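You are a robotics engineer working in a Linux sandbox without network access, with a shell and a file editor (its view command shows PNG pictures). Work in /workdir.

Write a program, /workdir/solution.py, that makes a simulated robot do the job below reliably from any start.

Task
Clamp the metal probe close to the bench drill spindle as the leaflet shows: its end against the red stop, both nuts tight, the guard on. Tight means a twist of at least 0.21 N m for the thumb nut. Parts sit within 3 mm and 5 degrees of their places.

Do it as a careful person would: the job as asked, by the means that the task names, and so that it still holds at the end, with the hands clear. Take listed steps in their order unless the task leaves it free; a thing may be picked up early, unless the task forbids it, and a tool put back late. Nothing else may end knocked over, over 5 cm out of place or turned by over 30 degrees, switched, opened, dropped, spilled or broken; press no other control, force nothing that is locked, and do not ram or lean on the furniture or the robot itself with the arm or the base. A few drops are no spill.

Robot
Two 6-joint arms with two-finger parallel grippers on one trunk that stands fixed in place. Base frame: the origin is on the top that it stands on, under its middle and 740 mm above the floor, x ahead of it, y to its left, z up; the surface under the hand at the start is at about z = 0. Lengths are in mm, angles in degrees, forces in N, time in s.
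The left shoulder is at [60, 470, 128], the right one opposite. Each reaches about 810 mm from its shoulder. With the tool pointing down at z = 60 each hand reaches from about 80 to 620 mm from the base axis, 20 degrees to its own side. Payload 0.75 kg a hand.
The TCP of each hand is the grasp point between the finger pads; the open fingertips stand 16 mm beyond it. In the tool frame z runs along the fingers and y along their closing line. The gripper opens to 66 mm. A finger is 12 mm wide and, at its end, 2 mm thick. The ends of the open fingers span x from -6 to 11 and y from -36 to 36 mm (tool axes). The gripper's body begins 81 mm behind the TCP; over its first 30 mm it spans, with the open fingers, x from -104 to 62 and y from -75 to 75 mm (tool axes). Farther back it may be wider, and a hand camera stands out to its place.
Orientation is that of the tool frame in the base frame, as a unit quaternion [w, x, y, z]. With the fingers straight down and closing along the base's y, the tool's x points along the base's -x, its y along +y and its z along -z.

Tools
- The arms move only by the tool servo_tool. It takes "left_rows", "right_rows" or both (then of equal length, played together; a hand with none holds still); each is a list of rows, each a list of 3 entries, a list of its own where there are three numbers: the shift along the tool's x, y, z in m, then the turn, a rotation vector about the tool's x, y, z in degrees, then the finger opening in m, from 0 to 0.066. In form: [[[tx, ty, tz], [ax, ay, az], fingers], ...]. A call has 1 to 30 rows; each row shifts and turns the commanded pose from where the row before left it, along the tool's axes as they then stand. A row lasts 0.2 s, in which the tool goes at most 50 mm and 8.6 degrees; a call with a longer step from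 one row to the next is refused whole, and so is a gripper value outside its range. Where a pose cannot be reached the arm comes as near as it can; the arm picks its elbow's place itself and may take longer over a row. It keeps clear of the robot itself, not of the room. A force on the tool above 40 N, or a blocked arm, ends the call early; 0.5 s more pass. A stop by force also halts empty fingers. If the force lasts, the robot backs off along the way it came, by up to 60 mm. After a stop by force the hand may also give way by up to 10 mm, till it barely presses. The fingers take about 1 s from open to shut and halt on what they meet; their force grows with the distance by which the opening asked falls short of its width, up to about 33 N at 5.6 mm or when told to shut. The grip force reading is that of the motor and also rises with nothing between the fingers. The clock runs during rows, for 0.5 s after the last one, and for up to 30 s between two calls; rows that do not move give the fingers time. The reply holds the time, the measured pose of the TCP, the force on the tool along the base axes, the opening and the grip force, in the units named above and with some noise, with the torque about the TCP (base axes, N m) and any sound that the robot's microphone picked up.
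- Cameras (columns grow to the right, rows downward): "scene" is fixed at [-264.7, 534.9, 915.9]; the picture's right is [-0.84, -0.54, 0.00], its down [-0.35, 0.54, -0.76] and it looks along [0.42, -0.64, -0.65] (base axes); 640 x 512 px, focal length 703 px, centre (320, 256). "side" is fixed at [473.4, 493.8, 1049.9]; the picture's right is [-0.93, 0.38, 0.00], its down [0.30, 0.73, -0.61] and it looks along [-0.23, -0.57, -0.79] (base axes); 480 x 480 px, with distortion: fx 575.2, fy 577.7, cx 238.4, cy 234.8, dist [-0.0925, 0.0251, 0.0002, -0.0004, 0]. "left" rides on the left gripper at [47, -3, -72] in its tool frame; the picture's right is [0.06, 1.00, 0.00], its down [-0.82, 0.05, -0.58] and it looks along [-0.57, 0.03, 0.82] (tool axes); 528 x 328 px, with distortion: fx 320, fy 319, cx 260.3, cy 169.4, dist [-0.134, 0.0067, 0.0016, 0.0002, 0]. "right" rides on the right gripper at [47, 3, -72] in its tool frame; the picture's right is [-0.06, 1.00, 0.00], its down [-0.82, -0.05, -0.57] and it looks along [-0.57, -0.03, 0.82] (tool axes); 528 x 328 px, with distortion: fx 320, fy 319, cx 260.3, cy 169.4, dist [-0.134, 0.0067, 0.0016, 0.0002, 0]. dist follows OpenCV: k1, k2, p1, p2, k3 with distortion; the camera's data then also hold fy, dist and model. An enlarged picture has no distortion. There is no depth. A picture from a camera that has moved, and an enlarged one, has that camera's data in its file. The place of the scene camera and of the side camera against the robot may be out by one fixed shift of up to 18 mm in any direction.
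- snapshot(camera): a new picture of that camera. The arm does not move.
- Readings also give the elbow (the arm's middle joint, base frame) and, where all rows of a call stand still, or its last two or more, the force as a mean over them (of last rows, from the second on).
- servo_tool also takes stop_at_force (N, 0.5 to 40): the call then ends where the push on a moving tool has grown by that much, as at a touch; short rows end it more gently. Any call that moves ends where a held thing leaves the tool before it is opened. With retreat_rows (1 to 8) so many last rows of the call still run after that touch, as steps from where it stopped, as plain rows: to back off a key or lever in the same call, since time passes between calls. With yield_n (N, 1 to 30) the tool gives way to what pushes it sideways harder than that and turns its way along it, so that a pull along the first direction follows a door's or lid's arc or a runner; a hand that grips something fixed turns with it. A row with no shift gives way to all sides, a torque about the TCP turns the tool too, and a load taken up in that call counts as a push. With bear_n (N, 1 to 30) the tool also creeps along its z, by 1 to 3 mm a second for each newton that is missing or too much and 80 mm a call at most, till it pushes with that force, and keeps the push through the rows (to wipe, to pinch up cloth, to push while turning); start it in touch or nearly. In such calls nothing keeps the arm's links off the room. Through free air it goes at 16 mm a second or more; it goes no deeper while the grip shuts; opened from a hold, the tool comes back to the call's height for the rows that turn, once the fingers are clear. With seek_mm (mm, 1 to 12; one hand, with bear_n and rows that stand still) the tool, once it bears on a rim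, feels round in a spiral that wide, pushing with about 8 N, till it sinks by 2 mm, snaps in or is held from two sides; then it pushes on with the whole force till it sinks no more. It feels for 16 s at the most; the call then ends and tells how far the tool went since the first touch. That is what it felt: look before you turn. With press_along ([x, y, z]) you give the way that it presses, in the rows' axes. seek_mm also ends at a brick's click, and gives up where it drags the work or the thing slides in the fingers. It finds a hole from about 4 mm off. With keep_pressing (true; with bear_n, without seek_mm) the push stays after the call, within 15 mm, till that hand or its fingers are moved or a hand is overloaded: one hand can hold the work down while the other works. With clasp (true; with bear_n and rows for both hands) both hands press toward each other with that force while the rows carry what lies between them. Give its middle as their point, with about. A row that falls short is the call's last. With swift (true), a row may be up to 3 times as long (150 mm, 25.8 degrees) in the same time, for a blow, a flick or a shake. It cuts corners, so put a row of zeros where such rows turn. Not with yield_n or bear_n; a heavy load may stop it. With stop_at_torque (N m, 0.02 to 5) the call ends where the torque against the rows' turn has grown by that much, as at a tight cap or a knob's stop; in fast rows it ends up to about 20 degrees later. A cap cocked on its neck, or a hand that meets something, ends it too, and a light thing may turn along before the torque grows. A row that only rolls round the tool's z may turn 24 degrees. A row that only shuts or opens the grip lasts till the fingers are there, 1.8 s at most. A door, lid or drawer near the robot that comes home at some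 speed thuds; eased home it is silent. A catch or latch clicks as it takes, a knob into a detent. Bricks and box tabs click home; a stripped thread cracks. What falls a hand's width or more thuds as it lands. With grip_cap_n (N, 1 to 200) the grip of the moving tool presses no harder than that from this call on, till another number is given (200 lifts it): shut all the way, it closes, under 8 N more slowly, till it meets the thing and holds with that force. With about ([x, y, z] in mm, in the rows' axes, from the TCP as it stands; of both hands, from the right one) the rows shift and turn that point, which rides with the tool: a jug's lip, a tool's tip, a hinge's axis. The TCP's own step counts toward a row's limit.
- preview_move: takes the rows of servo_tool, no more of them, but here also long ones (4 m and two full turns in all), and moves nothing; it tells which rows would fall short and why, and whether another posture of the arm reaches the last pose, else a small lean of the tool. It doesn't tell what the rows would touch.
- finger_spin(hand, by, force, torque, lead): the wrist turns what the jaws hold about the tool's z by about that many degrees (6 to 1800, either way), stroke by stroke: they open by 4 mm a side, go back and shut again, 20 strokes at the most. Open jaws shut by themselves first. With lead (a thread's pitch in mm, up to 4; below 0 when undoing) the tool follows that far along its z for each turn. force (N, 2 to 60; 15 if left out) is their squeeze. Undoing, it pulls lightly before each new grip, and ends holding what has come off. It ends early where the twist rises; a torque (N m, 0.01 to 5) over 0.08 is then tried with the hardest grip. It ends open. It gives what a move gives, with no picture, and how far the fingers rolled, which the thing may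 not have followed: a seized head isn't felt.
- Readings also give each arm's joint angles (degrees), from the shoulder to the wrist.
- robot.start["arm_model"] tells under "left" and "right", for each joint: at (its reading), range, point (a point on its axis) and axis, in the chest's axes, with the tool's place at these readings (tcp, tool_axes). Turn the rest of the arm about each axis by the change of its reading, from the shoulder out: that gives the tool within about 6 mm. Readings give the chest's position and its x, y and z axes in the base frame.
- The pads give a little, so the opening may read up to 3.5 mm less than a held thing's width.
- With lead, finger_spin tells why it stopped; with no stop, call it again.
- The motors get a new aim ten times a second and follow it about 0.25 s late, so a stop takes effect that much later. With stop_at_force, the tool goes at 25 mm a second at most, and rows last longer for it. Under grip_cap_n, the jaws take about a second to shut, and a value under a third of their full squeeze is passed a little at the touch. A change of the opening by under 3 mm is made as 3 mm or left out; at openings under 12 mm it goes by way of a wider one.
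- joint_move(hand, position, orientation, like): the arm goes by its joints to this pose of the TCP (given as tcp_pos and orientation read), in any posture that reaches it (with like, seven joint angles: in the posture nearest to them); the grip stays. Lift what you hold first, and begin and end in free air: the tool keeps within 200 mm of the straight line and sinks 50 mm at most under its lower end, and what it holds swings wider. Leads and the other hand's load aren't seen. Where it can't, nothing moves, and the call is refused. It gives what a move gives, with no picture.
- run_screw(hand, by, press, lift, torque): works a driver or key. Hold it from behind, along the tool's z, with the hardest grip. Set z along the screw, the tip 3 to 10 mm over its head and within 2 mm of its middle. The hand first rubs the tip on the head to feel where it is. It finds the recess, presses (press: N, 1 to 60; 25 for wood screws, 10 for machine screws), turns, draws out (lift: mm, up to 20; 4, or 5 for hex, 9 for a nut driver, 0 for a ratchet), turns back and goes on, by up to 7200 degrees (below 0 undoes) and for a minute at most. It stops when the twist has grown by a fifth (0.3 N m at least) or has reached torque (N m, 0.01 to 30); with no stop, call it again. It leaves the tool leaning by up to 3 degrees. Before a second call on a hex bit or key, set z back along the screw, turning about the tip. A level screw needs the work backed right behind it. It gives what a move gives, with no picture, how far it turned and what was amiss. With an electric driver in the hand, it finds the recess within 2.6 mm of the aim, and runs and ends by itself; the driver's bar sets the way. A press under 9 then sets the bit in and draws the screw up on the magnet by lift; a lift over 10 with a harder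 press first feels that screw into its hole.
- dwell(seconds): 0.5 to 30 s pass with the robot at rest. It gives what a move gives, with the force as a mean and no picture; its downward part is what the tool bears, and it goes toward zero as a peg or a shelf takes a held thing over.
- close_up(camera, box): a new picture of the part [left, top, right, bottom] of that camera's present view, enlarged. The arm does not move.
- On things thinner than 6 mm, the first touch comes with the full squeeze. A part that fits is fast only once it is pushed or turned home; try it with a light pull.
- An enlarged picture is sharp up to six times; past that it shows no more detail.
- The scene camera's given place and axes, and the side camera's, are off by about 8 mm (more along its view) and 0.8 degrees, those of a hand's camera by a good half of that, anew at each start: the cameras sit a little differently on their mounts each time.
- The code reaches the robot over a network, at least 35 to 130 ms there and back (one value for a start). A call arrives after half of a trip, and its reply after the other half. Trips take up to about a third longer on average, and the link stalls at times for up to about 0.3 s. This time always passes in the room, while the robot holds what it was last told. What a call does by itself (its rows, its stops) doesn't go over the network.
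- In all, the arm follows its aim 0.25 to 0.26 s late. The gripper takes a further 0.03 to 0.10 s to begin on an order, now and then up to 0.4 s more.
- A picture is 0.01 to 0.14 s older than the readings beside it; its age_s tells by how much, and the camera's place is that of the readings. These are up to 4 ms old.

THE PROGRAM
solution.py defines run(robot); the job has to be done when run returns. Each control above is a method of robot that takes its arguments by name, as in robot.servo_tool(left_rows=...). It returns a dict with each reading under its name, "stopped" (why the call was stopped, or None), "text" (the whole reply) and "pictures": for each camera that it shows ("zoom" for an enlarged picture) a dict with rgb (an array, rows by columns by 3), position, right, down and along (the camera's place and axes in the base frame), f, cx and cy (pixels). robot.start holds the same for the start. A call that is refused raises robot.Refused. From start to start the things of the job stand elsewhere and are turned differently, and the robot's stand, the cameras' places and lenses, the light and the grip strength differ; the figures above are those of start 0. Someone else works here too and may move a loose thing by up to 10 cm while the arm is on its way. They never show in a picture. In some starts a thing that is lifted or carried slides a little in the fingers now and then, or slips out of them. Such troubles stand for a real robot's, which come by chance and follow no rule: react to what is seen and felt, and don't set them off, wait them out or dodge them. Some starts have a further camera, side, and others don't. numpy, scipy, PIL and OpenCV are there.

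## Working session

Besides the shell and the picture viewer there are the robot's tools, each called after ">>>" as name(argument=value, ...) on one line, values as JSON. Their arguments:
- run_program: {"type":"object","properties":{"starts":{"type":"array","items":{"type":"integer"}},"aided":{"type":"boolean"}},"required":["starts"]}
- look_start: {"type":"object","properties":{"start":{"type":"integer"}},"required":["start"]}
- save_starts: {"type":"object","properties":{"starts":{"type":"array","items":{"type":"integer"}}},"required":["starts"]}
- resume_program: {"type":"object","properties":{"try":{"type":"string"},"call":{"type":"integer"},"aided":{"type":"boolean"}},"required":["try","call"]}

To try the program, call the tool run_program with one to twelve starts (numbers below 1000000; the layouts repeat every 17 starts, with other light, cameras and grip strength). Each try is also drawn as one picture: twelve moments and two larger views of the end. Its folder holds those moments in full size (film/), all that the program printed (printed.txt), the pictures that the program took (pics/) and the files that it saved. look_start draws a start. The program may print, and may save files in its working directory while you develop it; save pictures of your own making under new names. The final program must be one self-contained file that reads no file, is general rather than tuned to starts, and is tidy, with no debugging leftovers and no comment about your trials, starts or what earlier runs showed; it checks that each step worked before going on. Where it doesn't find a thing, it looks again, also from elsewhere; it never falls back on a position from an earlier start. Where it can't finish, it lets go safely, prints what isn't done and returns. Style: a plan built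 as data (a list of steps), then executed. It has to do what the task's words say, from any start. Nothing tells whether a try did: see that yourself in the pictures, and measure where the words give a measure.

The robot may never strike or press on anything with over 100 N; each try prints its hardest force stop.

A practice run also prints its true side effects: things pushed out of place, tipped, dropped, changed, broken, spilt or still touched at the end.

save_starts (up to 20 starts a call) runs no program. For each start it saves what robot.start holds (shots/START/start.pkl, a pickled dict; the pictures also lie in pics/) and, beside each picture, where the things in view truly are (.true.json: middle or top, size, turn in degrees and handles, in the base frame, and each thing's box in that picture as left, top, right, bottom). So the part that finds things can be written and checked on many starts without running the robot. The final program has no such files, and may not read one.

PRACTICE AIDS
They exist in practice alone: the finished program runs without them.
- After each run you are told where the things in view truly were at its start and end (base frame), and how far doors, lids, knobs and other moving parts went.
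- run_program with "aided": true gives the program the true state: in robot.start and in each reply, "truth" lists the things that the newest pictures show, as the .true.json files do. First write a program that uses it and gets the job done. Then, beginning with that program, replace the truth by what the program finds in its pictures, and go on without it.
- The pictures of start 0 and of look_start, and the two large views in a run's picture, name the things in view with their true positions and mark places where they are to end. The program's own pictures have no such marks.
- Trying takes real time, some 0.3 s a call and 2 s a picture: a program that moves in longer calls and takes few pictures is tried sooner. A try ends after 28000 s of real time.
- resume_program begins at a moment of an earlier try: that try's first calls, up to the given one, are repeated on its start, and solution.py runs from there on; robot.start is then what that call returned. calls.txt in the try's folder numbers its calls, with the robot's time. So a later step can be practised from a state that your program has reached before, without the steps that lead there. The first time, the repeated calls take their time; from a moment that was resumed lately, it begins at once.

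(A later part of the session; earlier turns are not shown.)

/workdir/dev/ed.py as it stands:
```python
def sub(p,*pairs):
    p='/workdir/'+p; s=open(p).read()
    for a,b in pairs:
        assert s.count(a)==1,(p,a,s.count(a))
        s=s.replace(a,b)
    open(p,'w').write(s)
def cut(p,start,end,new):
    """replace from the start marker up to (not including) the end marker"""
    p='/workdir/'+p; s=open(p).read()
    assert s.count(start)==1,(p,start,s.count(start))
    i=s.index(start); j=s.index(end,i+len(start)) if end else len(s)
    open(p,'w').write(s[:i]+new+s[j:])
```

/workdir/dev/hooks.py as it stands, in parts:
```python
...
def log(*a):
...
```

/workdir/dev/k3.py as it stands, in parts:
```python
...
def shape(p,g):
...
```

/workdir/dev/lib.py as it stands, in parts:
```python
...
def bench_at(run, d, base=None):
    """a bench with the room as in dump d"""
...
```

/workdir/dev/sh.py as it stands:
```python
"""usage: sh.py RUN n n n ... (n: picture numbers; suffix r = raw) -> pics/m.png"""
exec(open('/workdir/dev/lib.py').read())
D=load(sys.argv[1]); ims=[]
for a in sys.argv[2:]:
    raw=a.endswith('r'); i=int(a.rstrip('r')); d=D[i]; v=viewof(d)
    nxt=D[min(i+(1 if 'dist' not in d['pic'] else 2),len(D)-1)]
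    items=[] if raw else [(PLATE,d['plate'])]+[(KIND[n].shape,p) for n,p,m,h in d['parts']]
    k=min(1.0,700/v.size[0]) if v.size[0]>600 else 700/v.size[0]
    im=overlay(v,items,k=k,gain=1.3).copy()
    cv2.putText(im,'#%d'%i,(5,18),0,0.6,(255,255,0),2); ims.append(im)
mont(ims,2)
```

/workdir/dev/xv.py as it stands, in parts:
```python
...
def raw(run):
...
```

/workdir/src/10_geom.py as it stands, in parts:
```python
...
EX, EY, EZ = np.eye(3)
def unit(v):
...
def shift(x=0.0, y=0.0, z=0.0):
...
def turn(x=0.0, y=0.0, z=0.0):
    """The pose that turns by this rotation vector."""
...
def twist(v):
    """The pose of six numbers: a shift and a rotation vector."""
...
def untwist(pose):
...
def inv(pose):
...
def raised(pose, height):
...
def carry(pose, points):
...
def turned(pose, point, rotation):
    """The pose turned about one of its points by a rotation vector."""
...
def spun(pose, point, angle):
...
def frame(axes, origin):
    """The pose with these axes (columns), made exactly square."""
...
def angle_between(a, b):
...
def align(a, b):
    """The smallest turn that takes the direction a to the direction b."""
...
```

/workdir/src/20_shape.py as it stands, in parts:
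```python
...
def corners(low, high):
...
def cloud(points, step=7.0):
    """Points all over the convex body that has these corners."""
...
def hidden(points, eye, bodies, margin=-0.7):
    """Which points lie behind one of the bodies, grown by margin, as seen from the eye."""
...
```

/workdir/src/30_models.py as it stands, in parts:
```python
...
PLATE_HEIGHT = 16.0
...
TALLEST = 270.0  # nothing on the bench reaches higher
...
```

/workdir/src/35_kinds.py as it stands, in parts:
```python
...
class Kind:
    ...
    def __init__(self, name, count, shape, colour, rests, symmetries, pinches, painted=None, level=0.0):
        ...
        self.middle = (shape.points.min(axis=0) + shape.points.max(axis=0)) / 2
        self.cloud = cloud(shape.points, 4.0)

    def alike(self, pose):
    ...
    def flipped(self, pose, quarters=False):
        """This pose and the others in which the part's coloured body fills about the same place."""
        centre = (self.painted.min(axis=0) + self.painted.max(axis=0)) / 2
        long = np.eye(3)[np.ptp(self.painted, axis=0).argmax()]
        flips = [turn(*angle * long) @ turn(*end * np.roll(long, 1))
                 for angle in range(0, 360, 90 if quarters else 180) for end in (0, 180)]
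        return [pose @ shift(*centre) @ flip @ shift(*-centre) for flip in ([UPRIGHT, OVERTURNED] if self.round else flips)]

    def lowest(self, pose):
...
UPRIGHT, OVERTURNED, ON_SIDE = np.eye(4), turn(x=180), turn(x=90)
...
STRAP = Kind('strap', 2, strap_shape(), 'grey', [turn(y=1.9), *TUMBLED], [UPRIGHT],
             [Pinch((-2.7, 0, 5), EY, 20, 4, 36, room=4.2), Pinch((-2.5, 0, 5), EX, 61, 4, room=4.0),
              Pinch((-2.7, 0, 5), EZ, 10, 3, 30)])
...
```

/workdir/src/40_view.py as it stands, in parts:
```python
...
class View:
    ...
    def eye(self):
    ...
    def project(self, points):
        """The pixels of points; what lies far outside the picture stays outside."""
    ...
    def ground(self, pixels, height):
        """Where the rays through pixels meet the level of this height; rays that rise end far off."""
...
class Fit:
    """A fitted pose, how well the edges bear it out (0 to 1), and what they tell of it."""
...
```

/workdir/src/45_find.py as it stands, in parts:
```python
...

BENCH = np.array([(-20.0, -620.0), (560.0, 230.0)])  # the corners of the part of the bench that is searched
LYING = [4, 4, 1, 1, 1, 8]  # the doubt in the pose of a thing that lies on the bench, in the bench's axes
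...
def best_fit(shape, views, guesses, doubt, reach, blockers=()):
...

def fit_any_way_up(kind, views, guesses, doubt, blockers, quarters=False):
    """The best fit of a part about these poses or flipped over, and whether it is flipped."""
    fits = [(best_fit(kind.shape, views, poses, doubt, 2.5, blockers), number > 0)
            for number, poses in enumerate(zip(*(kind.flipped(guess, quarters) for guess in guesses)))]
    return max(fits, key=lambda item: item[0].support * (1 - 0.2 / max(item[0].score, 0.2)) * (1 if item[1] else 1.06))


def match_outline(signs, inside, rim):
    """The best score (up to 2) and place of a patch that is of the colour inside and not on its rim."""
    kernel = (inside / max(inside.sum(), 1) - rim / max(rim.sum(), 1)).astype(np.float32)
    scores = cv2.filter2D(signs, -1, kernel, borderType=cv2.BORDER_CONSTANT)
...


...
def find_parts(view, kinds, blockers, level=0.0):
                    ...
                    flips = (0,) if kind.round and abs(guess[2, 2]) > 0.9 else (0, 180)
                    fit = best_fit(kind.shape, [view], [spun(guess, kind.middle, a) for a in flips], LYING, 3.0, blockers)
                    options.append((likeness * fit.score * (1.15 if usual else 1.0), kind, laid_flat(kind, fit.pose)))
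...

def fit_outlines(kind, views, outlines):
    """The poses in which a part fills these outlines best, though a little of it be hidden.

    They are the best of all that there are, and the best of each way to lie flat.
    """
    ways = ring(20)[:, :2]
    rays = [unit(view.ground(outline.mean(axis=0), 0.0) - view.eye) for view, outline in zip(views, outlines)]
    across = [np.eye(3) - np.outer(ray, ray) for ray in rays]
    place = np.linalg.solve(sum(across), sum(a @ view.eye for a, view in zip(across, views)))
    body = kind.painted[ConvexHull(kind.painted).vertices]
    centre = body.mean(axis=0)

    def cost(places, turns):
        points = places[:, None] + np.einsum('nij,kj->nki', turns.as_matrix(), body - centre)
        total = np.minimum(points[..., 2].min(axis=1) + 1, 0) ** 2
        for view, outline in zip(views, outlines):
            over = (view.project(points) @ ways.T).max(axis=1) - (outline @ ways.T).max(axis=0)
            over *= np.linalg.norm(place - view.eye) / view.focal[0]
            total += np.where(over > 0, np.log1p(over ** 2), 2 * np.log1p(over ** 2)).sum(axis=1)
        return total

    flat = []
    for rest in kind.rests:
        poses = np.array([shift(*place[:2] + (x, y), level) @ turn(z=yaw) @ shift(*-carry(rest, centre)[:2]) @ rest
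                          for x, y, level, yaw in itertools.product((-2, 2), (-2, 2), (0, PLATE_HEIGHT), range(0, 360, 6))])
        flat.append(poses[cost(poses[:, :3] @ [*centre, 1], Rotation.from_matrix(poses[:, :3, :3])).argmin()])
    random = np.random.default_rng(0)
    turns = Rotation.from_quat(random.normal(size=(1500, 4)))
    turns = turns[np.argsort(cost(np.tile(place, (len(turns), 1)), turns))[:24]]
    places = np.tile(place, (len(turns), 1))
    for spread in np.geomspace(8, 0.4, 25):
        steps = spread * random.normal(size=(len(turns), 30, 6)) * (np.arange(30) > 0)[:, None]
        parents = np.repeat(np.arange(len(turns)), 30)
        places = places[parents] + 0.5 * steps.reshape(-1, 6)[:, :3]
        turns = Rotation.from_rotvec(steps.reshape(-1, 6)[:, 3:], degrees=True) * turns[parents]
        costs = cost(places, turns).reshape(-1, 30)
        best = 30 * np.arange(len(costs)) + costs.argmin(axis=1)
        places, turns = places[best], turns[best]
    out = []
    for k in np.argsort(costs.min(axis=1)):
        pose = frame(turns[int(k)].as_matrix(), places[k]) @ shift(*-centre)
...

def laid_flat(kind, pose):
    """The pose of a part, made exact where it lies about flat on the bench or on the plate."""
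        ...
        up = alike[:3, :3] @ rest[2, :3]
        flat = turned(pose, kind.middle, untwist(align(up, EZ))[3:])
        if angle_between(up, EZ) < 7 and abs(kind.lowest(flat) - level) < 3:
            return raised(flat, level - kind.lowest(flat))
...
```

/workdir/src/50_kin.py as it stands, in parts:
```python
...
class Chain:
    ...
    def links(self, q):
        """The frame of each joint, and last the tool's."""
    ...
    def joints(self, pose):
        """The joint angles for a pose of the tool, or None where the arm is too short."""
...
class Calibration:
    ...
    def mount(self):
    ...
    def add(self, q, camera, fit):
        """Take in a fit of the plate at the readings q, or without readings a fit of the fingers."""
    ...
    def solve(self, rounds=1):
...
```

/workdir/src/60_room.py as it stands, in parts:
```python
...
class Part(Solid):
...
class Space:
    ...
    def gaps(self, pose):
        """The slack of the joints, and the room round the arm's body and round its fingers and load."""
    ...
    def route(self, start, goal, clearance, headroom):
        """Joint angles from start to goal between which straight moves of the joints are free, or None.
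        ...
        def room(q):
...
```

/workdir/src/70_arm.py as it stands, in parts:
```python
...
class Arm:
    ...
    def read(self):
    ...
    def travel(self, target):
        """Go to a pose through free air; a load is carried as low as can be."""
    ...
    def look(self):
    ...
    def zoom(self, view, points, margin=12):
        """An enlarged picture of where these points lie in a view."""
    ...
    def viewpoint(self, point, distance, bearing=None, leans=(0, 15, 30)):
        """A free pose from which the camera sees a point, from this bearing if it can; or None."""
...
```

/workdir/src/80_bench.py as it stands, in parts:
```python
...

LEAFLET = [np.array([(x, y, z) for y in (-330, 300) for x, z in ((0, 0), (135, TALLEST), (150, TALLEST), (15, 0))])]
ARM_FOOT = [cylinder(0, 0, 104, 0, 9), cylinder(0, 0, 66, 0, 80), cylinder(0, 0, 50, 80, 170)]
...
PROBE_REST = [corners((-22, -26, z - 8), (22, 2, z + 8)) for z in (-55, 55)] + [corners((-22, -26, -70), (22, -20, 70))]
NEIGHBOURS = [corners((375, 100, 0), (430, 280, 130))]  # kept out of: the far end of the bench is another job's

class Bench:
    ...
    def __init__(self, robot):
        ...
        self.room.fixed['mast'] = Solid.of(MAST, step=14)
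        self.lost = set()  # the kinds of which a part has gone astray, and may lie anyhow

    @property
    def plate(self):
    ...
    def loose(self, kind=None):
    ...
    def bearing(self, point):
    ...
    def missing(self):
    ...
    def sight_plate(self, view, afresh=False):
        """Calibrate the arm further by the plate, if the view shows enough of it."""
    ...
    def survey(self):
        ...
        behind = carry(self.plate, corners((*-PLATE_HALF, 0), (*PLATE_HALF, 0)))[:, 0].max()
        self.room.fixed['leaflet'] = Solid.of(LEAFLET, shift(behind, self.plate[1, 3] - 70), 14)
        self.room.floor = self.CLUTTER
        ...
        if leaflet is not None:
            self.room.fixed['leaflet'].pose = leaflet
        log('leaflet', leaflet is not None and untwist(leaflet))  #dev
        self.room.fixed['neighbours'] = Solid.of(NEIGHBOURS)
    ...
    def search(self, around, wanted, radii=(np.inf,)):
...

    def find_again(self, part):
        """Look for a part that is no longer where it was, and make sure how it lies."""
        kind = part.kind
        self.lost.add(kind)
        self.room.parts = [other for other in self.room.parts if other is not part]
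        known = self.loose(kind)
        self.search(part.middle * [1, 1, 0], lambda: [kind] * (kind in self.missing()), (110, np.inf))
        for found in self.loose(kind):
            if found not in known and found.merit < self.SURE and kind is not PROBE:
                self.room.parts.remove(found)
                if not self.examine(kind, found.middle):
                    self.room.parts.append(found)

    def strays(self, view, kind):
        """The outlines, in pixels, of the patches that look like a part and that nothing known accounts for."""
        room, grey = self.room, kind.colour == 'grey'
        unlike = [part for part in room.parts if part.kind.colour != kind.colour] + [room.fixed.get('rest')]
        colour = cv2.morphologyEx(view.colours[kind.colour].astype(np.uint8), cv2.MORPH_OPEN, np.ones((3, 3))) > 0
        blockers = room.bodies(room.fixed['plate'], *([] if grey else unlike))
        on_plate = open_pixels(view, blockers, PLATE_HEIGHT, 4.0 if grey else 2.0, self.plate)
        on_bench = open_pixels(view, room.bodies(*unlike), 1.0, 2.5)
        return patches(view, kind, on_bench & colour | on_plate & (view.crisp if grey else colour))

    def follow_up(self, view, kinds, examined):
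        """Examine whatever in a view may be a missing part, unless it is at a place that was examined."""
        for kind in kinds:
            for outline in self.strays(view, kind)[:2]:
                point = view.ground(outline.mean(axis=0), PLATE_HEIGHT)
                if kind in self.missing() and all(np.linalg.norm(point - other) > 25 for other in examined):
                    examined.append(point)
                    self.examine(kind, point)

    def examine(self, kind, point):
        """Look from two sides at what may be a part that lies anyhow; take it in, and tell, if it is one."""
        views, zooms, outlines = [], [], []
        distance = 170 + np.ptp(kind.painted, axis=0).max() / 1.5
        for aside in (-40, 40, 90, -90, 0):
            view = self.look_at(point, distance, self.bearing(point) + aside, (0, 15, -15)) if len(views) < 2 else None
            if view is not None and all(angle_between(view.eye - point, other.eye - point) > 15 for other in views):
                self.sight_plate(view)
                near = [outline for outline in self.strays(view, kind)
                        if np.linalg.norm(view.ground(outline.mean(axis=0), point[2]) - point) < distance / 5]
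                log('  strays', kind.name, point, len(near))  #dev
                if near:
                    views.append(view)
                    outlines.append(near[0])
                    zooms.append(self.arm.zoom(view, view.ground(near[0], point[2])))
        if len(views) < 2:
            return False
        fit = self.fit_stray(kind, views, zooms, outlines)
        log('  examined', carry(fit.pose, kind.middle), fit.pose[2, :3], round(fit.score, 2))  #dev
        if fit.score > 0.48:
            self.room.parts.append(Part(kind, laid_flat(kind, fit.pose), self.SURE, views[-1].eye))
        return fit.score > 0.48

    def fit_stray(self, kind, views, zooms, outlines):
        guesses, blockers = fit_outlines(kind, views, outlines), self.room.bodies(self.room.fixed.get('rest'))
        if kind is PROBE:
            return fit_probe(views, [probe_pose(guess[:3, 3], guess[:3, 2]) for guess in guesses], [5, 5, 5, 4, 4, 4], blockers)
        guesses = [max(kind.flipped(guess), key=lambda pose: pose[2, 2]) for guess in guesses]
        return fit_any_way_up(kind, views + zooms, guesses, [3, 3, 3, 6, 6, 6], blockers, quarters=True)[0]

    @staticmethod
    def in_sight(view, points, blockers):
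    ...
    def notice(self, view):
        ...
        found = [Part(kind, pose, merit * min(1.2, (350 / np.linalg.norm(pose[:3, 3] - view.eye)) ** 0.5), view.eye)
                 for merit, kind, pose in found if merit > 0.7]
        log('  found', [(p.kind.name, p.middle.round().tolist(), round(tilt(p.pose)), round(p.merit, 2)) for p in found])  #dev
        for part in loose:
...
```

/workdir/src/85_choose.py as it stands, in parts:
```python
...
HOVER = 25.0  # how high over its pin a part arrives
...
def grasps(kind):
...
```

View /workdir/pics/m1.png

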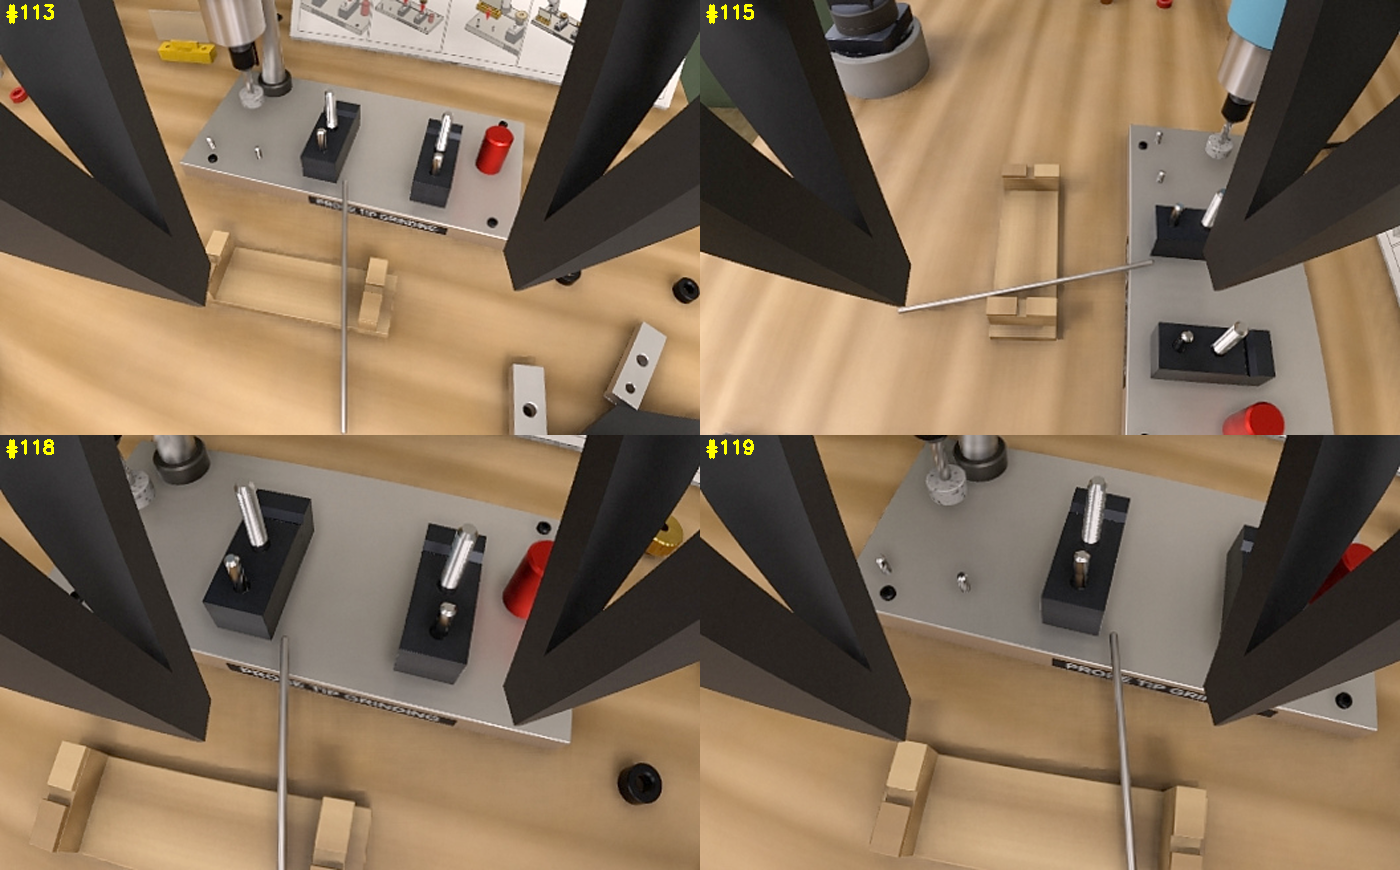

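View /workdir/pics/m.png

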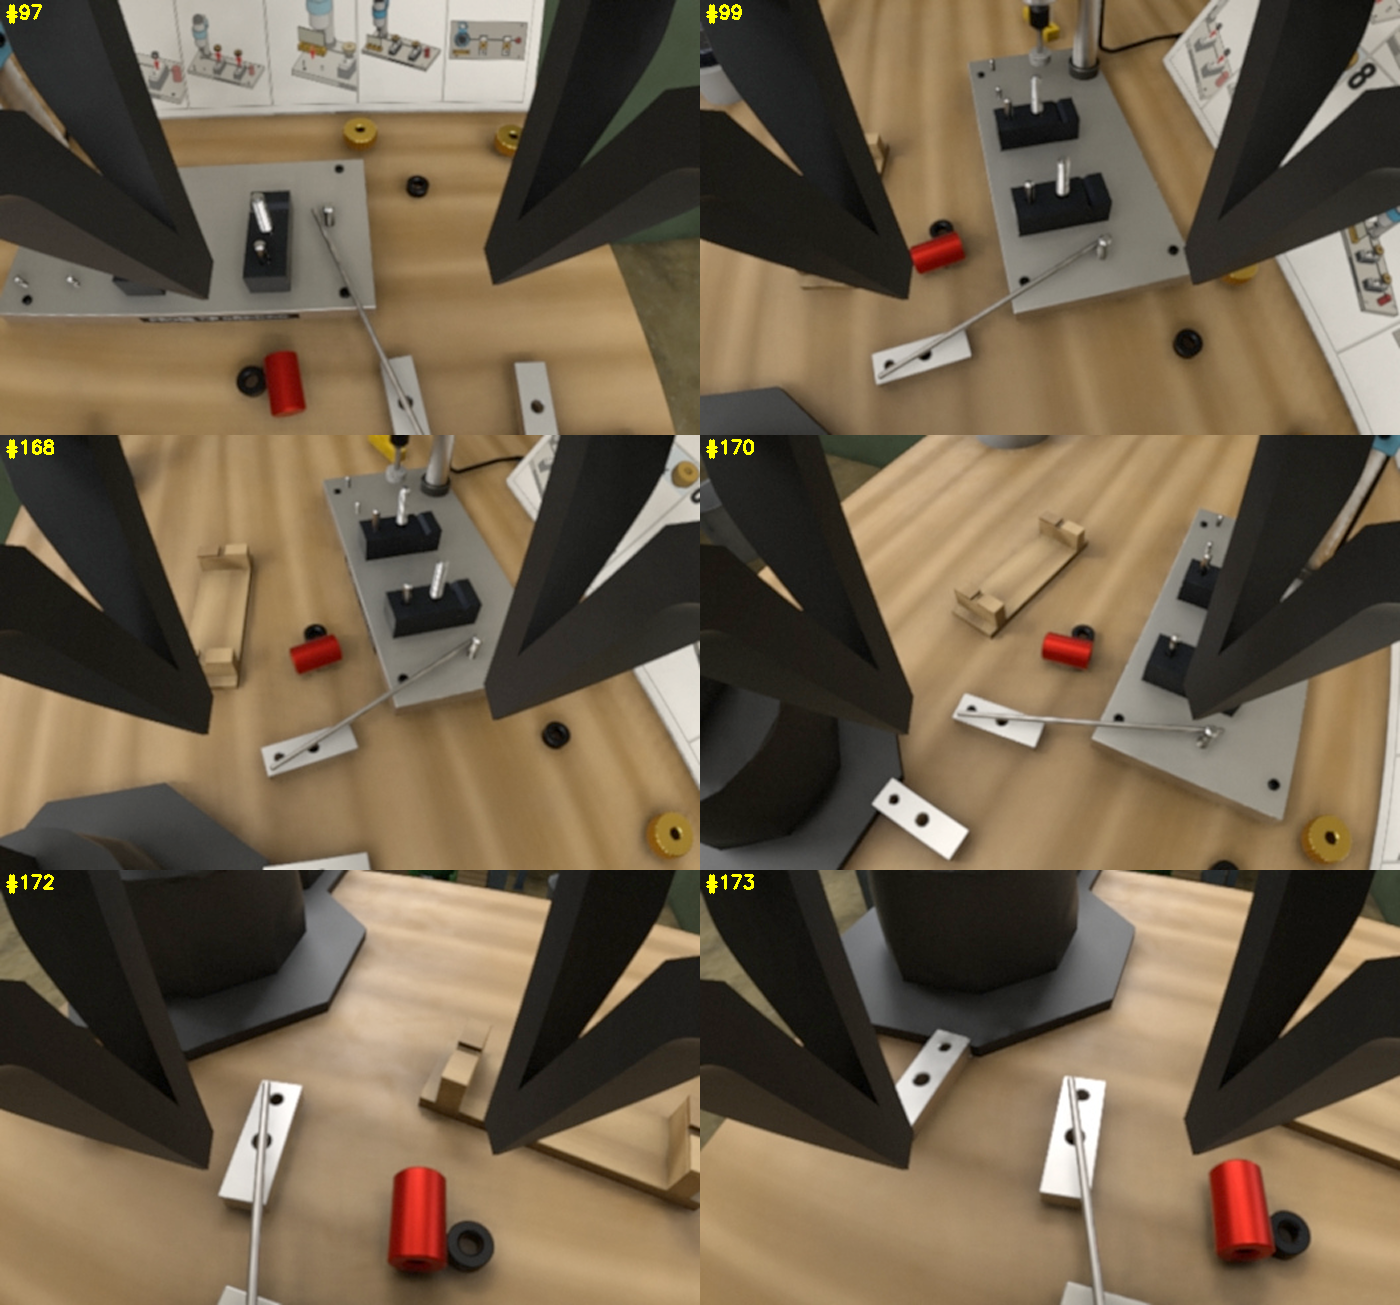

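```bash
cd /workdir; sed -n 995,1040p runs/015_start113/printed.txt | cut -c1-330
```

```text
===== state 4 call 1145 clock 2840.9 real 4405 cpu 764
===== Fit the strap by the drill
detour [ 194.58 -364.39    4.88] (15, 0.0, 0, 0.0) 15 [ 322.37 -460.      1.04    0.      1.9     0.  ]
      #566       #567   measure [ 198.3  -364.3     0.69    0.12    1.68    6.57] 0.76 1.4 
  settle 0 [-1.99 -1.62  0.87] 0.08 [ 0.59  0.02  0.17  0.2  -1.4   0.08]
  settle 1 [-1.27 -0.45  0.55] 0.42 [ 0.64  0.44 -0.1   0.26 -1.57  0.05]
      #568       #569   measure [ 198.33 -364.32    0.78    0.06    1.41    6.55] 0.76 0.1 
  at grasp [ 1.02 -0.69  0.48 -0.19  0.04  0.35] [ 193.98 -365.45    2.73] 1.1
  gripped 19.1 27.0 [ 1.46 -0.53  1.12 -0.16 -0.07  0.24]
      #570       #571   held [ 0.05 -0.46  0.04  0.08 -0.29 -0.  ] 0.69 width 19.1
  plate [ 0.33  0.09  0.13 -0.01  0.02  0.02] 0.8 25
STOP stopped in row 8 (right hand): the force on the tool passed its limit at 52 N (the readings are from after the stop); the commanded pose is now the measured one 19.4 [1.9, 2.7, -0.9]
Fit the strap by the drill: the arm met something on its way
      #572       #573   held [ 0.01  0.    0.01  0.13 -0.03 -0.04] 0.71 width 19.1
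  plate [ 0.44 -0.16  0.73 -0.14  0.   -0.09] 0.84 21
Fit the strap by the drill: the strap has slid too far in the fingers
detour [ 195.95 -364.61    4.84] (15, 0.0, 0, 0.0) 15 [ 322.37 -460.      1.04    0.      1.9     0.  ]
      #574       #575   measure [ 198.44 -364.83    0.8    -0.07    1.58    6.35] 0.73 0.5 
  settle 0 [-0.11 -0.72  0.13] 0.67 [ 0.37  1.15 -0.33  0.78 -1.17 -0.86]
      #576       #577   measure [ 198.55 -364.67    0.49   -0.19    1.71    6.34] 0.77 0.4 
  at grasp [ 0.59 -1.48  0.48 -0.01 -0.61  0.26] [ 194.89 -366.55    2.27] -0.4
  gripped 19.4 27.2 [ 0.96 -1.13  0.89 -0.01 -0.61  0.26]
      #578       #579   held [-0.12 -1.12  0.23  0.13 -0.74 -0.1 ] 0.7 width 19.4
  plate [ 0.2  -0.25  0.66 -0.09  0.01 -0.03] 0.88 20
STOP stopped in row 8 (right hand): the force on the tool passed its limit at 50 N (the readings are from after the stop); the commanded pose is now the measured one 19.4 [4.1, 2.6, -0.3]
Fit the strap by the drill: the arm met something on its way
      #580       #581   held [-0.01 -0.02  0.   -0.05  0.05  0.01] 0.71 width 19.4
  plate [ 0.22 -0.3   0.82 -0.13 -0.02 -0.11] 0.83 20
Fit the strap by the drill: the strap has slid too far in the fingers
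detour [ 196.18 -364.93    4.57] (15, 0.0, 0, 0.0) 15 [ 322.37 -460.      1.04    0.      1.9     0.  ]
      #582       #583   measure [ 198.41 -366.16    0.67   -0.23    1.7     6.23] 0.73 1.5 
  settle 0 [-0.5  -1.97  0.04] 0.49 [ 0.01  1.51 -0.47  1.24 -0.73 -1.87]
  settle 1 [ 0.05 -0.53 -0.35] 0.34 [ 0.07  1.86 -0.75  1.49 -0.61 -2.14]
      #584       #585   measure [ 198.63 -366.27    0.66   -0.27    1.72    6.22] 0.75 0.2 
  at grasp [-0.7  -1.11  0.37  0.01  0.08  0.13] [ 196.   -367.66    2.31] -0.5
  gripped 19.4 28.4 [-0.44 -1.16  0.95  0.11  0.2   0.26]
      #586       #587   held [ 0.1  -1.19 -0.11 -0.05 -0.7  -0.01] 0.71 width 19.4
  plate [ 0.18 -0.18  0.5  -0.06  0.01 -0.02] 0.79 17
STOP stopped in row 8 (right hand): the force on the tool passed its limit at 45 N (the readings are from after the stop); the commanded pose is now the measured one 19.4 [0.1, 2.9, -0.3]
Fit the strap by the drill: the arm met something on its way
      #588       #589   held [-0.01 -0.02  0.01 -0.07  0.04 -0.01] 0.73 width 19.4
  plate [-0.   -1.1   0.48 -0.05 -0.13  0.07] 0.62 12
Fit the strap by the drill: the strap has slid too far in the fingers
FAILED Fit the strap by the drill the strap has slid too far in the fingers
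  far off [-3.69  5.84  0.59] [-0.32  2.08 -1.08  1.85 -0.08 -3.  ]
```

```bash
cd /workdir; python3 dev/sh.py 015_start113 570r 572r 578r 580r; cat > /tmp/t.py <<'E'
exec(open('/workdir/dev/xv.py').read().split("if __name__")[0])
D=raw('015_start113')
b=bench_at('015_start113',D[570]); arm=b.arm
for i in (570,572,578,580,586,588):
    t=D[i]['tool']; print(i,untwist(t),t[:3,2],arm.chain.joints(t))
arm.held=[p for p,(n,_,m,h) in zip(b.room.parts,D[570]['parts']) if h][0]; arm.in_hand=D[570]['in_hand']
start=D[570]['tool']
pose=twist(np.array([322.37,-460.,1.04,0.,1.9,0.]))
g=[g for g in grasps(STRAP) if g.lean==15 and g.cost==0]
ch=Chooser(b)
for gg in g:
    e,tool=ch.best_side(arm.held,pose,gg)
    if tool is None: continue
    target=raised(tool,HOVER+30.5); sp=arm.space(19.1)
    print('ease',e,'target',untwist(target),arm.chain.joints(target), 'inhand match',np.abs(inv(gg.tool)-arm.in_hand).max())
    way=sp.route(arm.chain.joints(start),arm.chain.joints(target),22,20)
    if way:
        for a,c in zip(way,way[1:]):
            for s in np.linspace(0,1,9):
                q=a+s*(c-a); p=arm.chain.links(q)[-1]; print('  ',q,p[:3,3],sp.gaps(p))
E
python3 /tmp/t.py; grep -n "" runs/015_start113/calls.txt | sed -n 1145,1175p | cut -c1-200
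```

```text
570 [ 202.16 -363.08   58.98    9.24 -165.52    0.78] [-0.24 -0.02 -0.97] [ 30.23 -14.64 141.69   6.5   66.05  20.52]
572 [ 202.77 -365.02   75.65    8.83 -166.36    1.51] [-0.23 -0.03 -0.97] [ 30.41 -17.49 140.21   5.55  69.78  21.85]
578 [ 202.48 -364.61   58.16    8.41 -165.63    1.38] [-0.24 -0.03 -0.97] [ 30.15 -14.56 141.8    6.12  65.94  21.19]
580 [ 203.16 -364.16   73.48    8.23 -165.79    2.17] [-0.24 -0.04 -0.97] [ 30.64 -16.49 139.94   5.51  69.75  22.44]
586 [ 203.52 -365.09   58.32    8.58 -164.95    1.56] [-0.25 -0.03 -0.97] [ 29.75 -13.93 141.31   6.18  66.5   20.65]
588 [ 202.45 -366.11   72.12    7.63 -166.07    2.29] [-0.24 -0.04 -0.97] [ 30.42 -16.8  140.48   5.32  69.32  22.71]
ease 12.0 target [ 326.7  -460.     74.48   -0.   -165.     -0.  ] [  1.78   0.96 121.17   0.48  72.86   1.58] inhand match 1.432988153772216
   [ 30.23 -14.64 141.69   6.5   66.05  20.52] [ 202.16 -363.08   58.98] [36.31 22.68 26.37]
   [ 26.68 -12.69 139.12   5.75  66.9   18.15] [ 219.68 -369.03   62.  ] [38.88 31.13 28.38]
   [ 23.12 -10.74 136.56   5.    67.75  15.78] [ 236.99 -376.79   64.7 ] [41.44 35.05 30.86]
   [ 19.56  -8.79 134.     4.24  68.6   13.41] [ 253.9  -386.36   67.1 ] [44.   43.29 33.03]
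   [ 16.01  -6.84 131.43   3.49  69.45  11.05] [ 270.26 -397.71   69.19] [46.57 51.29 35.25]
   [ 12.45  -4.89 128.87   2.74  70.31   8.68] [ 285.89 -410.81   70.97] [49.13 61.81 43.32]
   [  8.89  -2.94 126.3    1.99  71.16   6.31] [ 300.61 -425.6    72.44] [51.7  65.41 45.51]
   [  5.34  -0.99 123.74   1.23  72.01   3.94] [ 314.27 -442.03   73.61] [53.99 57.98 46.42]
   [  1.78   0.96 121.17   0.48  72.86   1.58] [ 326.7  -460.     74.48] [53.14 50.65 41.49]
ease -6.0 target [ 312.98 -460.     74.48  178.46    0.     23.49] [   2.81  -20.78  143.51   -1.08   42.29 -176.48] inhand match 6.325865511574208
   [ 30.23 -14.64 141.69   6.5   66.05  20.52] [ 202.16 -363.08   58.98] [36.31 22.68 26.37]
   [ 26.8  -15.41 141.92   5.55  63.08  -4.11] [ 218.21 -370.61   58.3 ] [36.08 24.82 28.02]
   [ 23.38 -16.18 142.15   4.6   60.11 -28.73] [ 233.94 -379.52   58.37] [35.85 25.14 26.72]
   [ 19.95 -16.94 142.37   3.66  57.14 -53.36] [ 249.18 -389.81   59.18] [35.63 30.01 30.37]
   [ 16.52 -17.71 142.6    2.71  54.17 -77.98] [ 263.79 -401.43   60.75] [35.4  24.61 32.72]
   [  13.1   -18.48  142.83    1.76   51.2  -102.61] [ 277.61 -414.34   63.07] [35.17 33.43 35.34]
   [   9.67  -19.24  143.06    0.81   48.23 -127.23] [ 290.5  -428.47   66.14] [34.94 36.52 40.66]
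   [   6.24  -20.01  143.28   -0.13   45.26 -151.86] [ 302.33 -443.72   69.95] [23.14 21.84 44.87]
   [   2.81  -20.78  143.51   -1.08   42.29 -176.48] [ 312.98 -460.     74.48] [-1.48  0.    0.  ]
1145:1145 2840.9 s servo_tool
1146:1146 2842.1 s preview_move
1147:1147 2842.2 s preview_move
1148:1148 2842.4 s preview_move
1149:1149 2842.5 s preview_move
1150:1150 2842.7 s preview_move
1151:1151 2842.8 s preview_move
1152:1152 2843.0 s preview_move
1153:1153 2843.2 s preview_move
1154:1154 2843.3 s preview_move
1155:1155 2843.4 s preview_move
1156:1156 2843.6 s preview_move
1157:1157 2843.8 s preview_move
1158:1158 2843.9 s preview_move
1159:1159 2844.1 s preview_move
1160:1160 2844.2 s preview_move
1161:1161 2844.5 s preview_move
1162:1162 2844.6 s preview_move
1163:1163 2844.7 s preview_move
1164:1164 2845.5 s preview_move
1165:1165 2845.7 s preview_move
1166:1166 2845.8 s preview_move
1167:1167 2846.0 s preview_move
1168:1168 2846.1 s preview_move
1169:1169 2846.2 s preview_move
1170:1170 2846.7 s preview_move
1171:1171 2846.8 s preview_move
1172:1172 2847.0 s preview_move
1173:1173 2847.2 s preview_move
1174:1174 2847.3 s preview_move
1175:1175 2847.7 s preview_move
```

View /workdir/pics/m.png

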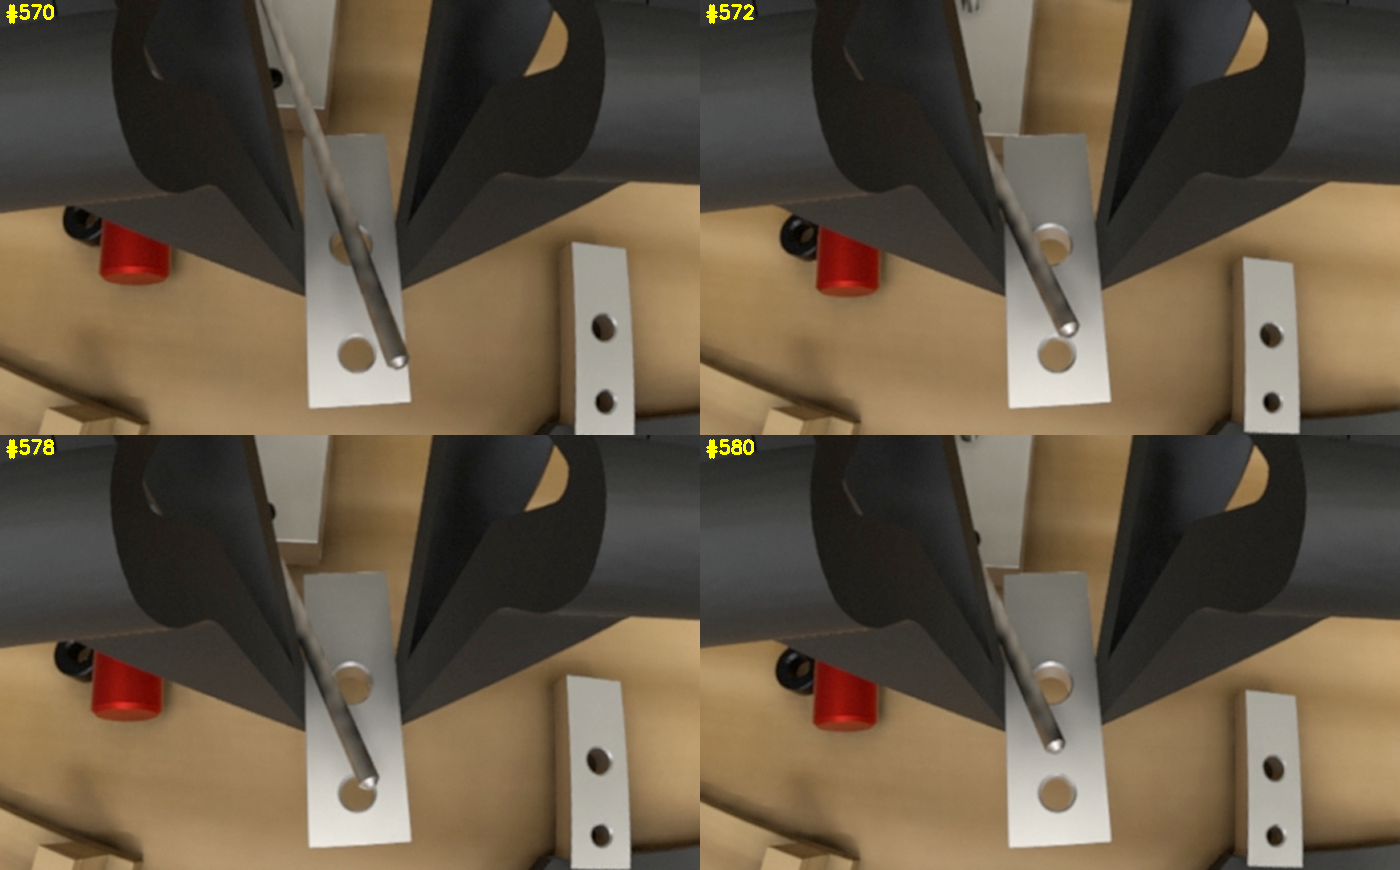

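```bash
cd /workdir; cat > /tmp/e.py <<'E'
exec(open('/workdir/dev/ed.py').read())
# kinds
sub('src/35_kinds.py',("""        self.cloud = cloud(shape.points, 4.0)
""","""        self.centre = (self.painted.min(axis=0) + self.painted.max(axis=0)) / 2  # of its coloured body
        self.cloud = cloud(shape.points, 4.0)
"""),("""        centre = (self.painted.min(axis=0) + self.painted.max(axis=0)) / 2
        long""","""        long"""),
("""        return [pose @ shift(*centre) @ flip @ shift(*-centre) for flip in ([UPRIGHT, OVERTURNED] if self.round else flips)]
""","""        flips = [UPRIGHT, OVERTURNED] if self.round else flips
        return [pose @ shift(*self.centre) @ flip @ shift(*-self.centre) for flip in flips]
"""))
cut('src/45_find.py','def fit_any_way_up(','def match_outline','''def fit_any_way_up(kind, views, guesses, doubt, blockers, quarters=False):
    """The best fit of a part about these poses or flipped over, and whether it is flipped."""
    fits = [(best_fit(kind.shape, views, guesses, doubt, 2.5, blockers), False)]
    for poses in zip(*(kind.flipped(guess, quarters)[1:] for guess in guesses)):
        poses = [laid_flat(kind, pose) for pose in poses if kind.lowest(pose) > -6]
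        fits += [(best_fit(kind.shape, views, poses, doubt, 2.5, blockers), True)] if poses else []
    return max(fits, key=lambda item: item[0].support * (1 - 0.2 / max(item[0].score, 0.2)) * (1 if item[1] else 1.06))


''')
sub('src/45_find.py',("[spun(guess, kind.middle, a) for a in flips]","[spun(guess, kind.centre, a) for a in flips]"),
("        flat = turned(pose, kind.middle, untwist(align(up, EZ))[3:])\n        if angle_between(up, EZ) < 7 and","        flat = turned(pose, kind.centre, untwist(align(up, EZ))[3:])\n        if angle_between(up, EZ) < 8.5 and"),
("BENCH = np.array([(-20.0, -620.0), (560.0, 230.0)])","BENCH = np.array([(-20.0, -620.0), (560.0, 215.0)])"))
cut('src/45_find.py','def fit_outlines(','def laid_flat','''def fit_outlines(kind, views, outlines):
    """The poses in which a part fills these outlines best, though a little of it be hidden.

    They are the best of each way to lie flat and, given two views, the best of all that there are.
    """
    ways, body = ring(20)[:, :2], kind.painted[ConvexHull(kind.painted).vertices]

    def spot(height):
        return np.mean([view.ground(outline.mean(axis=0), height) for view, outline in zip(views, outlines)], axis=0)

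    def cost(places, turns):
        points = places[:, None] + np.einsum('nij,kj->nki', turns.as_matrix(), body - kind.centre)
        total = np.minimum(points[..., 2].min(axis=1) + 1, 0) ** 2
        for view, outline in zip(views, outlines):
            over = (view.project(points) @ ways.T).max(axis=1) - (outline @ ways.T).max(axis=0)
            over *= np.linalg.norm(places[0] - view.eye) / view.focal[0]
            total += np.where(over > 0, np.log1p(over ** 2), 2 * np.log1p(over ** 2)).sum(axis=1)
        return total

    flat = []
    for rest in kind.rests:
        places = [spot(level + carry(rest, kind.centre)[2]) for level in (0, PLATE_HEIGHT)]
        poses = np.array([shift(*place + 2.5 * way) @ turn(z=yaw) @ frame(rest[:3, :3], 0 * EZ)
                          for place in places for way in ring(5) for yaw in range(0, 360, 6)])
        flat.append(poses[cost(poses[:, :3, 3], Rotation.from_matrix(poses[:, :3, :3])).argmin()] @ shift(*-kind.centre))
    if len(views) < 2:
        return flat
    rays = [unit(view.ground(outline.mean(axis=0), 0.0) - view.eye) for view, outline in zip(views, outlines)]
    across = [np.eye(3) - np.outer(ray, ray) for ray in rays]
    place = np.linalg.solve(sum(across), sum(a @ view.eye for a, view in zip(across, views)))
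    random = np.random.default_rng(0)
    turns = Rotation.from_quat(random.normal(size=(1500, 4)))
    turns = turns[np.argsort(cost(np.tile(place, (len(turns), 1)), turns))[:24]]
    places = np.tile(place, (len(turns), 1))
    for spread in np.geomspace(8, 0.4, 25):
        steps = spread * random.normal(size=(len(turns), 30, 6)) * (np.arange(30) > 0)[:, None]
        parents = np.repeat(np.arange(len(turns)), 30)
        places = places[parents] + 0.5 * steps.reshape(-1, 6)[:, :3]
        turns = Rotation.from_rotvec(steps.reshape(-1, 6)[:, 3:], degrees=True) * turns[parents]
        costs = cost(places, turns).reshape(-1, 30)
        best = 30 * np.arange(len(costs)) + costs.argmin(axis=1)
        places, turns = places[best], turns[best]
    out = []
    for k in np.argsort(costs.min(axis=1)):
        pose = frame(turns[int(k)].as_matrix(), places[k]) @ shift(*-kind.centre)
        if all(cKDTree(carry(other, body)).query(carry(pose, body))[0].max() > 5 for other in out):
            out.append(pose)
    return out[:3] + flat


''')
# leaflet
sub('src/80_bench.py',("for y in (-330, 300) for x, z","for y in (-350, 160) for x, z"),
("shift(behind, self.plate[1, 3] - 70), 14)","shift(behind, self.plate[1, 3]), 14)"),
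("""            self.room.fixed['leaflet'].pose = leaflet
""","""            self.room.fixed['leaflet'].pose = leaflet @ shift(y=(inv(leaflet) @ self.plate)[1, 3])
"""),
("NEIGHBOURS = [corners((375, 100, 0), (430, 280, 130))]  # kept out of: the far end of the bench is another job's",
 "# Kept out of: the far end of the bench is another job's.\nNEIGHBOURS = [corners((375, 100, 0), (430, 280, 130)), corners((480, 130, 0), (640, 280, TALLEST))]"))
E
python3 /tmp/e.py; grep -n "leaflet" src/80_bench.py
```

```text
124:        self.room.fixed['leaflet'] = Solid.of(LEAFLET, shift(behind, self.plate[1, 3]), 14)
137:        leaflet = find_leaflet([view for view, _ in seen], self.room.bodies(self.room.fixed['leaflet']), behind)
138:        if leaflet is not None:
139:            self.room.fixed['leaflet'].pose = leaflet @ shift(y=(inv(leaflet) @ self.plate)[1, 3])
140:        log('leaflet', leaflet is not None and untwist(leaflet))  #dev
```

```bash
cd /workdir; cat > /tmp/e.py <<'E'
exec(open('/workdir/dev/ed.py').read())
sub('src/80_bench.py',("for y in (-350, 160) for x, z","for y in (-350, 178) for x, z"),
("""        self.lost = set()  # the kinds of which a part has gone astray, and may lie anyhow
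""","""        self.lost = set()  # the kinds of which a part has gone astray, and may lie anyhow
        self.dismissed = []  # a kind and a place for each time that a closer look showed no such part there
"""))
cut('src/80_bench.py','    def find_again(self','    def strays(','''    def find_again(self, part):
        """Look for a part that is no longer where it was, and make sure how it lies."""
        kind = part.kind
        self.lost.add(kind)
        self.room.parts = [other for other in self.room.parts if other is not part]
        known = self.loose(kind)

        def wanted():
            for found in self.loose(kind):
                if found not in known and found.merit < self.SURE:
                    self.room.parts.remove(found)
                    if self.examine(kind, found.middle) is None:
                        self.room.parts.append(found)
                        known.append(found)
            return [kind] * (kind in self.missing())

        self.search(part.middle * [1, 1, 0], wanted, (110, np.inf))

    def refuted(self, kind, point):
        return sum(kind is other and np.linalg.norm((point - place)[:2]) < 20 for other, place in self.dismissed) > 1

''')
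cut('src/80_bench.py','    def follow_up(self','    def fit_stray(','''    def follow_up(self, view, kinds, examined):
        """Examine whatever in a view may be a missing part, unless it is at a place that was examined."""
        for kind in kinds:
            for outline in self.strays(view, kind)[:2]:
                point = view.ground(outline.mean(axis=0), PLATE_HEIGHT)
                if (kind in self.missing() and not self.refuted(kind, point)
                        and all(np.linalg.norm(point - other) > 25 for other in examined)):
                    examined.append(point)
                    self.examine(kind, point)

    def examine(self, kind, point):
        """Look from two sides at what may be a part that lies anyhow, and take it in if it is one.

        Tell whether it is, or None where it cannot be seen.
        """
        eyes, views, zooms, outlines = [], [], [], []
        distance = 170 + np.ptp(kind.painted, axis=0).max() / 1.5
        for aside in (-40, 40, 110, -110, 180):
            pose = self.arm.viewpoint(point, distance, self.bearing(point) + aside, (0, 15, -15, 30))
            eye = None if pose is None else carry(pose, self.arm.calibration.mount[:3, 3])
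            if len(views) == 2 or eye is None or any(angle_between(eye - point, other - point) < 15 for other in eyes):
                continue
            eyes.append(eye)
            self.arm.travel(pose)
            view = self.arm.look()
            self.sight_plate(view)
            near = [outline for outline in self.strays(view, kind)
                    if np.linalg.norm(view.ground(outline.mean(axis=0), point[2]) - point) < distance / 5]
            log('  strays', kind.name, point, len(near))  #dev
            if near:
                views.append(view)
                outlines.append(near[0])
                zooms.append(self.arm.zoom(view, view.ground(near[0], point[2])))
        fit = self.fit_stray(kind, views, zooms, outlines) if views else Fit(np.eye(4))
        log('  examined', carry(fit.pose, kind.middle), fit.pose[2, :3], round(fit.score, 2), len(views))  #dev
        if fit.score > 0.48:
            self.room.parts.append(Part(kind, laid_flat(kind, fit.pose), self.SURE, views[-1].eye))
        else:
            self.dismissed.append((kind, point))
        return fit.score > 0.48 if views else None

''')
sub('src/80_bench.py',("""                 for merit, kind, pose in found if merit > 0.7]
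""","""                 for merit, kind, pose in found if merit > 0.7 and not self.refuted(kind, carry(pose, kind.middle))]
"""))
E
python3 /tmp/e.py; sed -n 147,170p src/80_bench.py
```

```text
    # ----- parts

    def search(self, around, wanted, radii=(np.inf,)):
        """Look the bench over, outward from a point and then from other sides, till no kind is wanted."""
        grid = np.array([(x, y, 0.0) for x, y in itertools.product(*(np.arange(a + 50, b, 50) for a, b in BENCH.T))])
        grid = grid[np.argsort(np.linalg.norm(grid - around, axis=1))]
        grid[self.on_plate(grid), 2] = PLATE_HEIGHT
        fixed = self.room.bodies(*self.room.parts, self.room.fixed['plate'] if self.lost else None)
        grid = grid[[not hidden(point[None], point + 400 * EZ, fixed, 15.0)[0] for point in grid]]
        floor, self.room.floor = self.room.floor, max(self.room.floor, 60.0)
        try:
            for radius, aside in itertools.product(radii, (0, 70, -70)):
                left, examined = grid[np.linalg.norm(grid - around, axis=1) < radius], []
                while len(left) and wanted():
                    near = left[np.linalg.norm(left - left[0], axis=1) < 130].mean(axis=0)
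                    view = self.look_at(near, 320, self.bearing(left[0]) + aside, (15, 0, 30))
                    left = left[1:]
                    if view is not None:
                        self.sight_plate(view)
                        self.notice(view)
                        left = left[[not self.in_sight(view, corners(p - (30, 30, 0), p + 30), fixed) for p in left]]
                        self.follow_up(view, [kind for kind in wanted() if aside or kind in self.lost], examined)
        finally:
```

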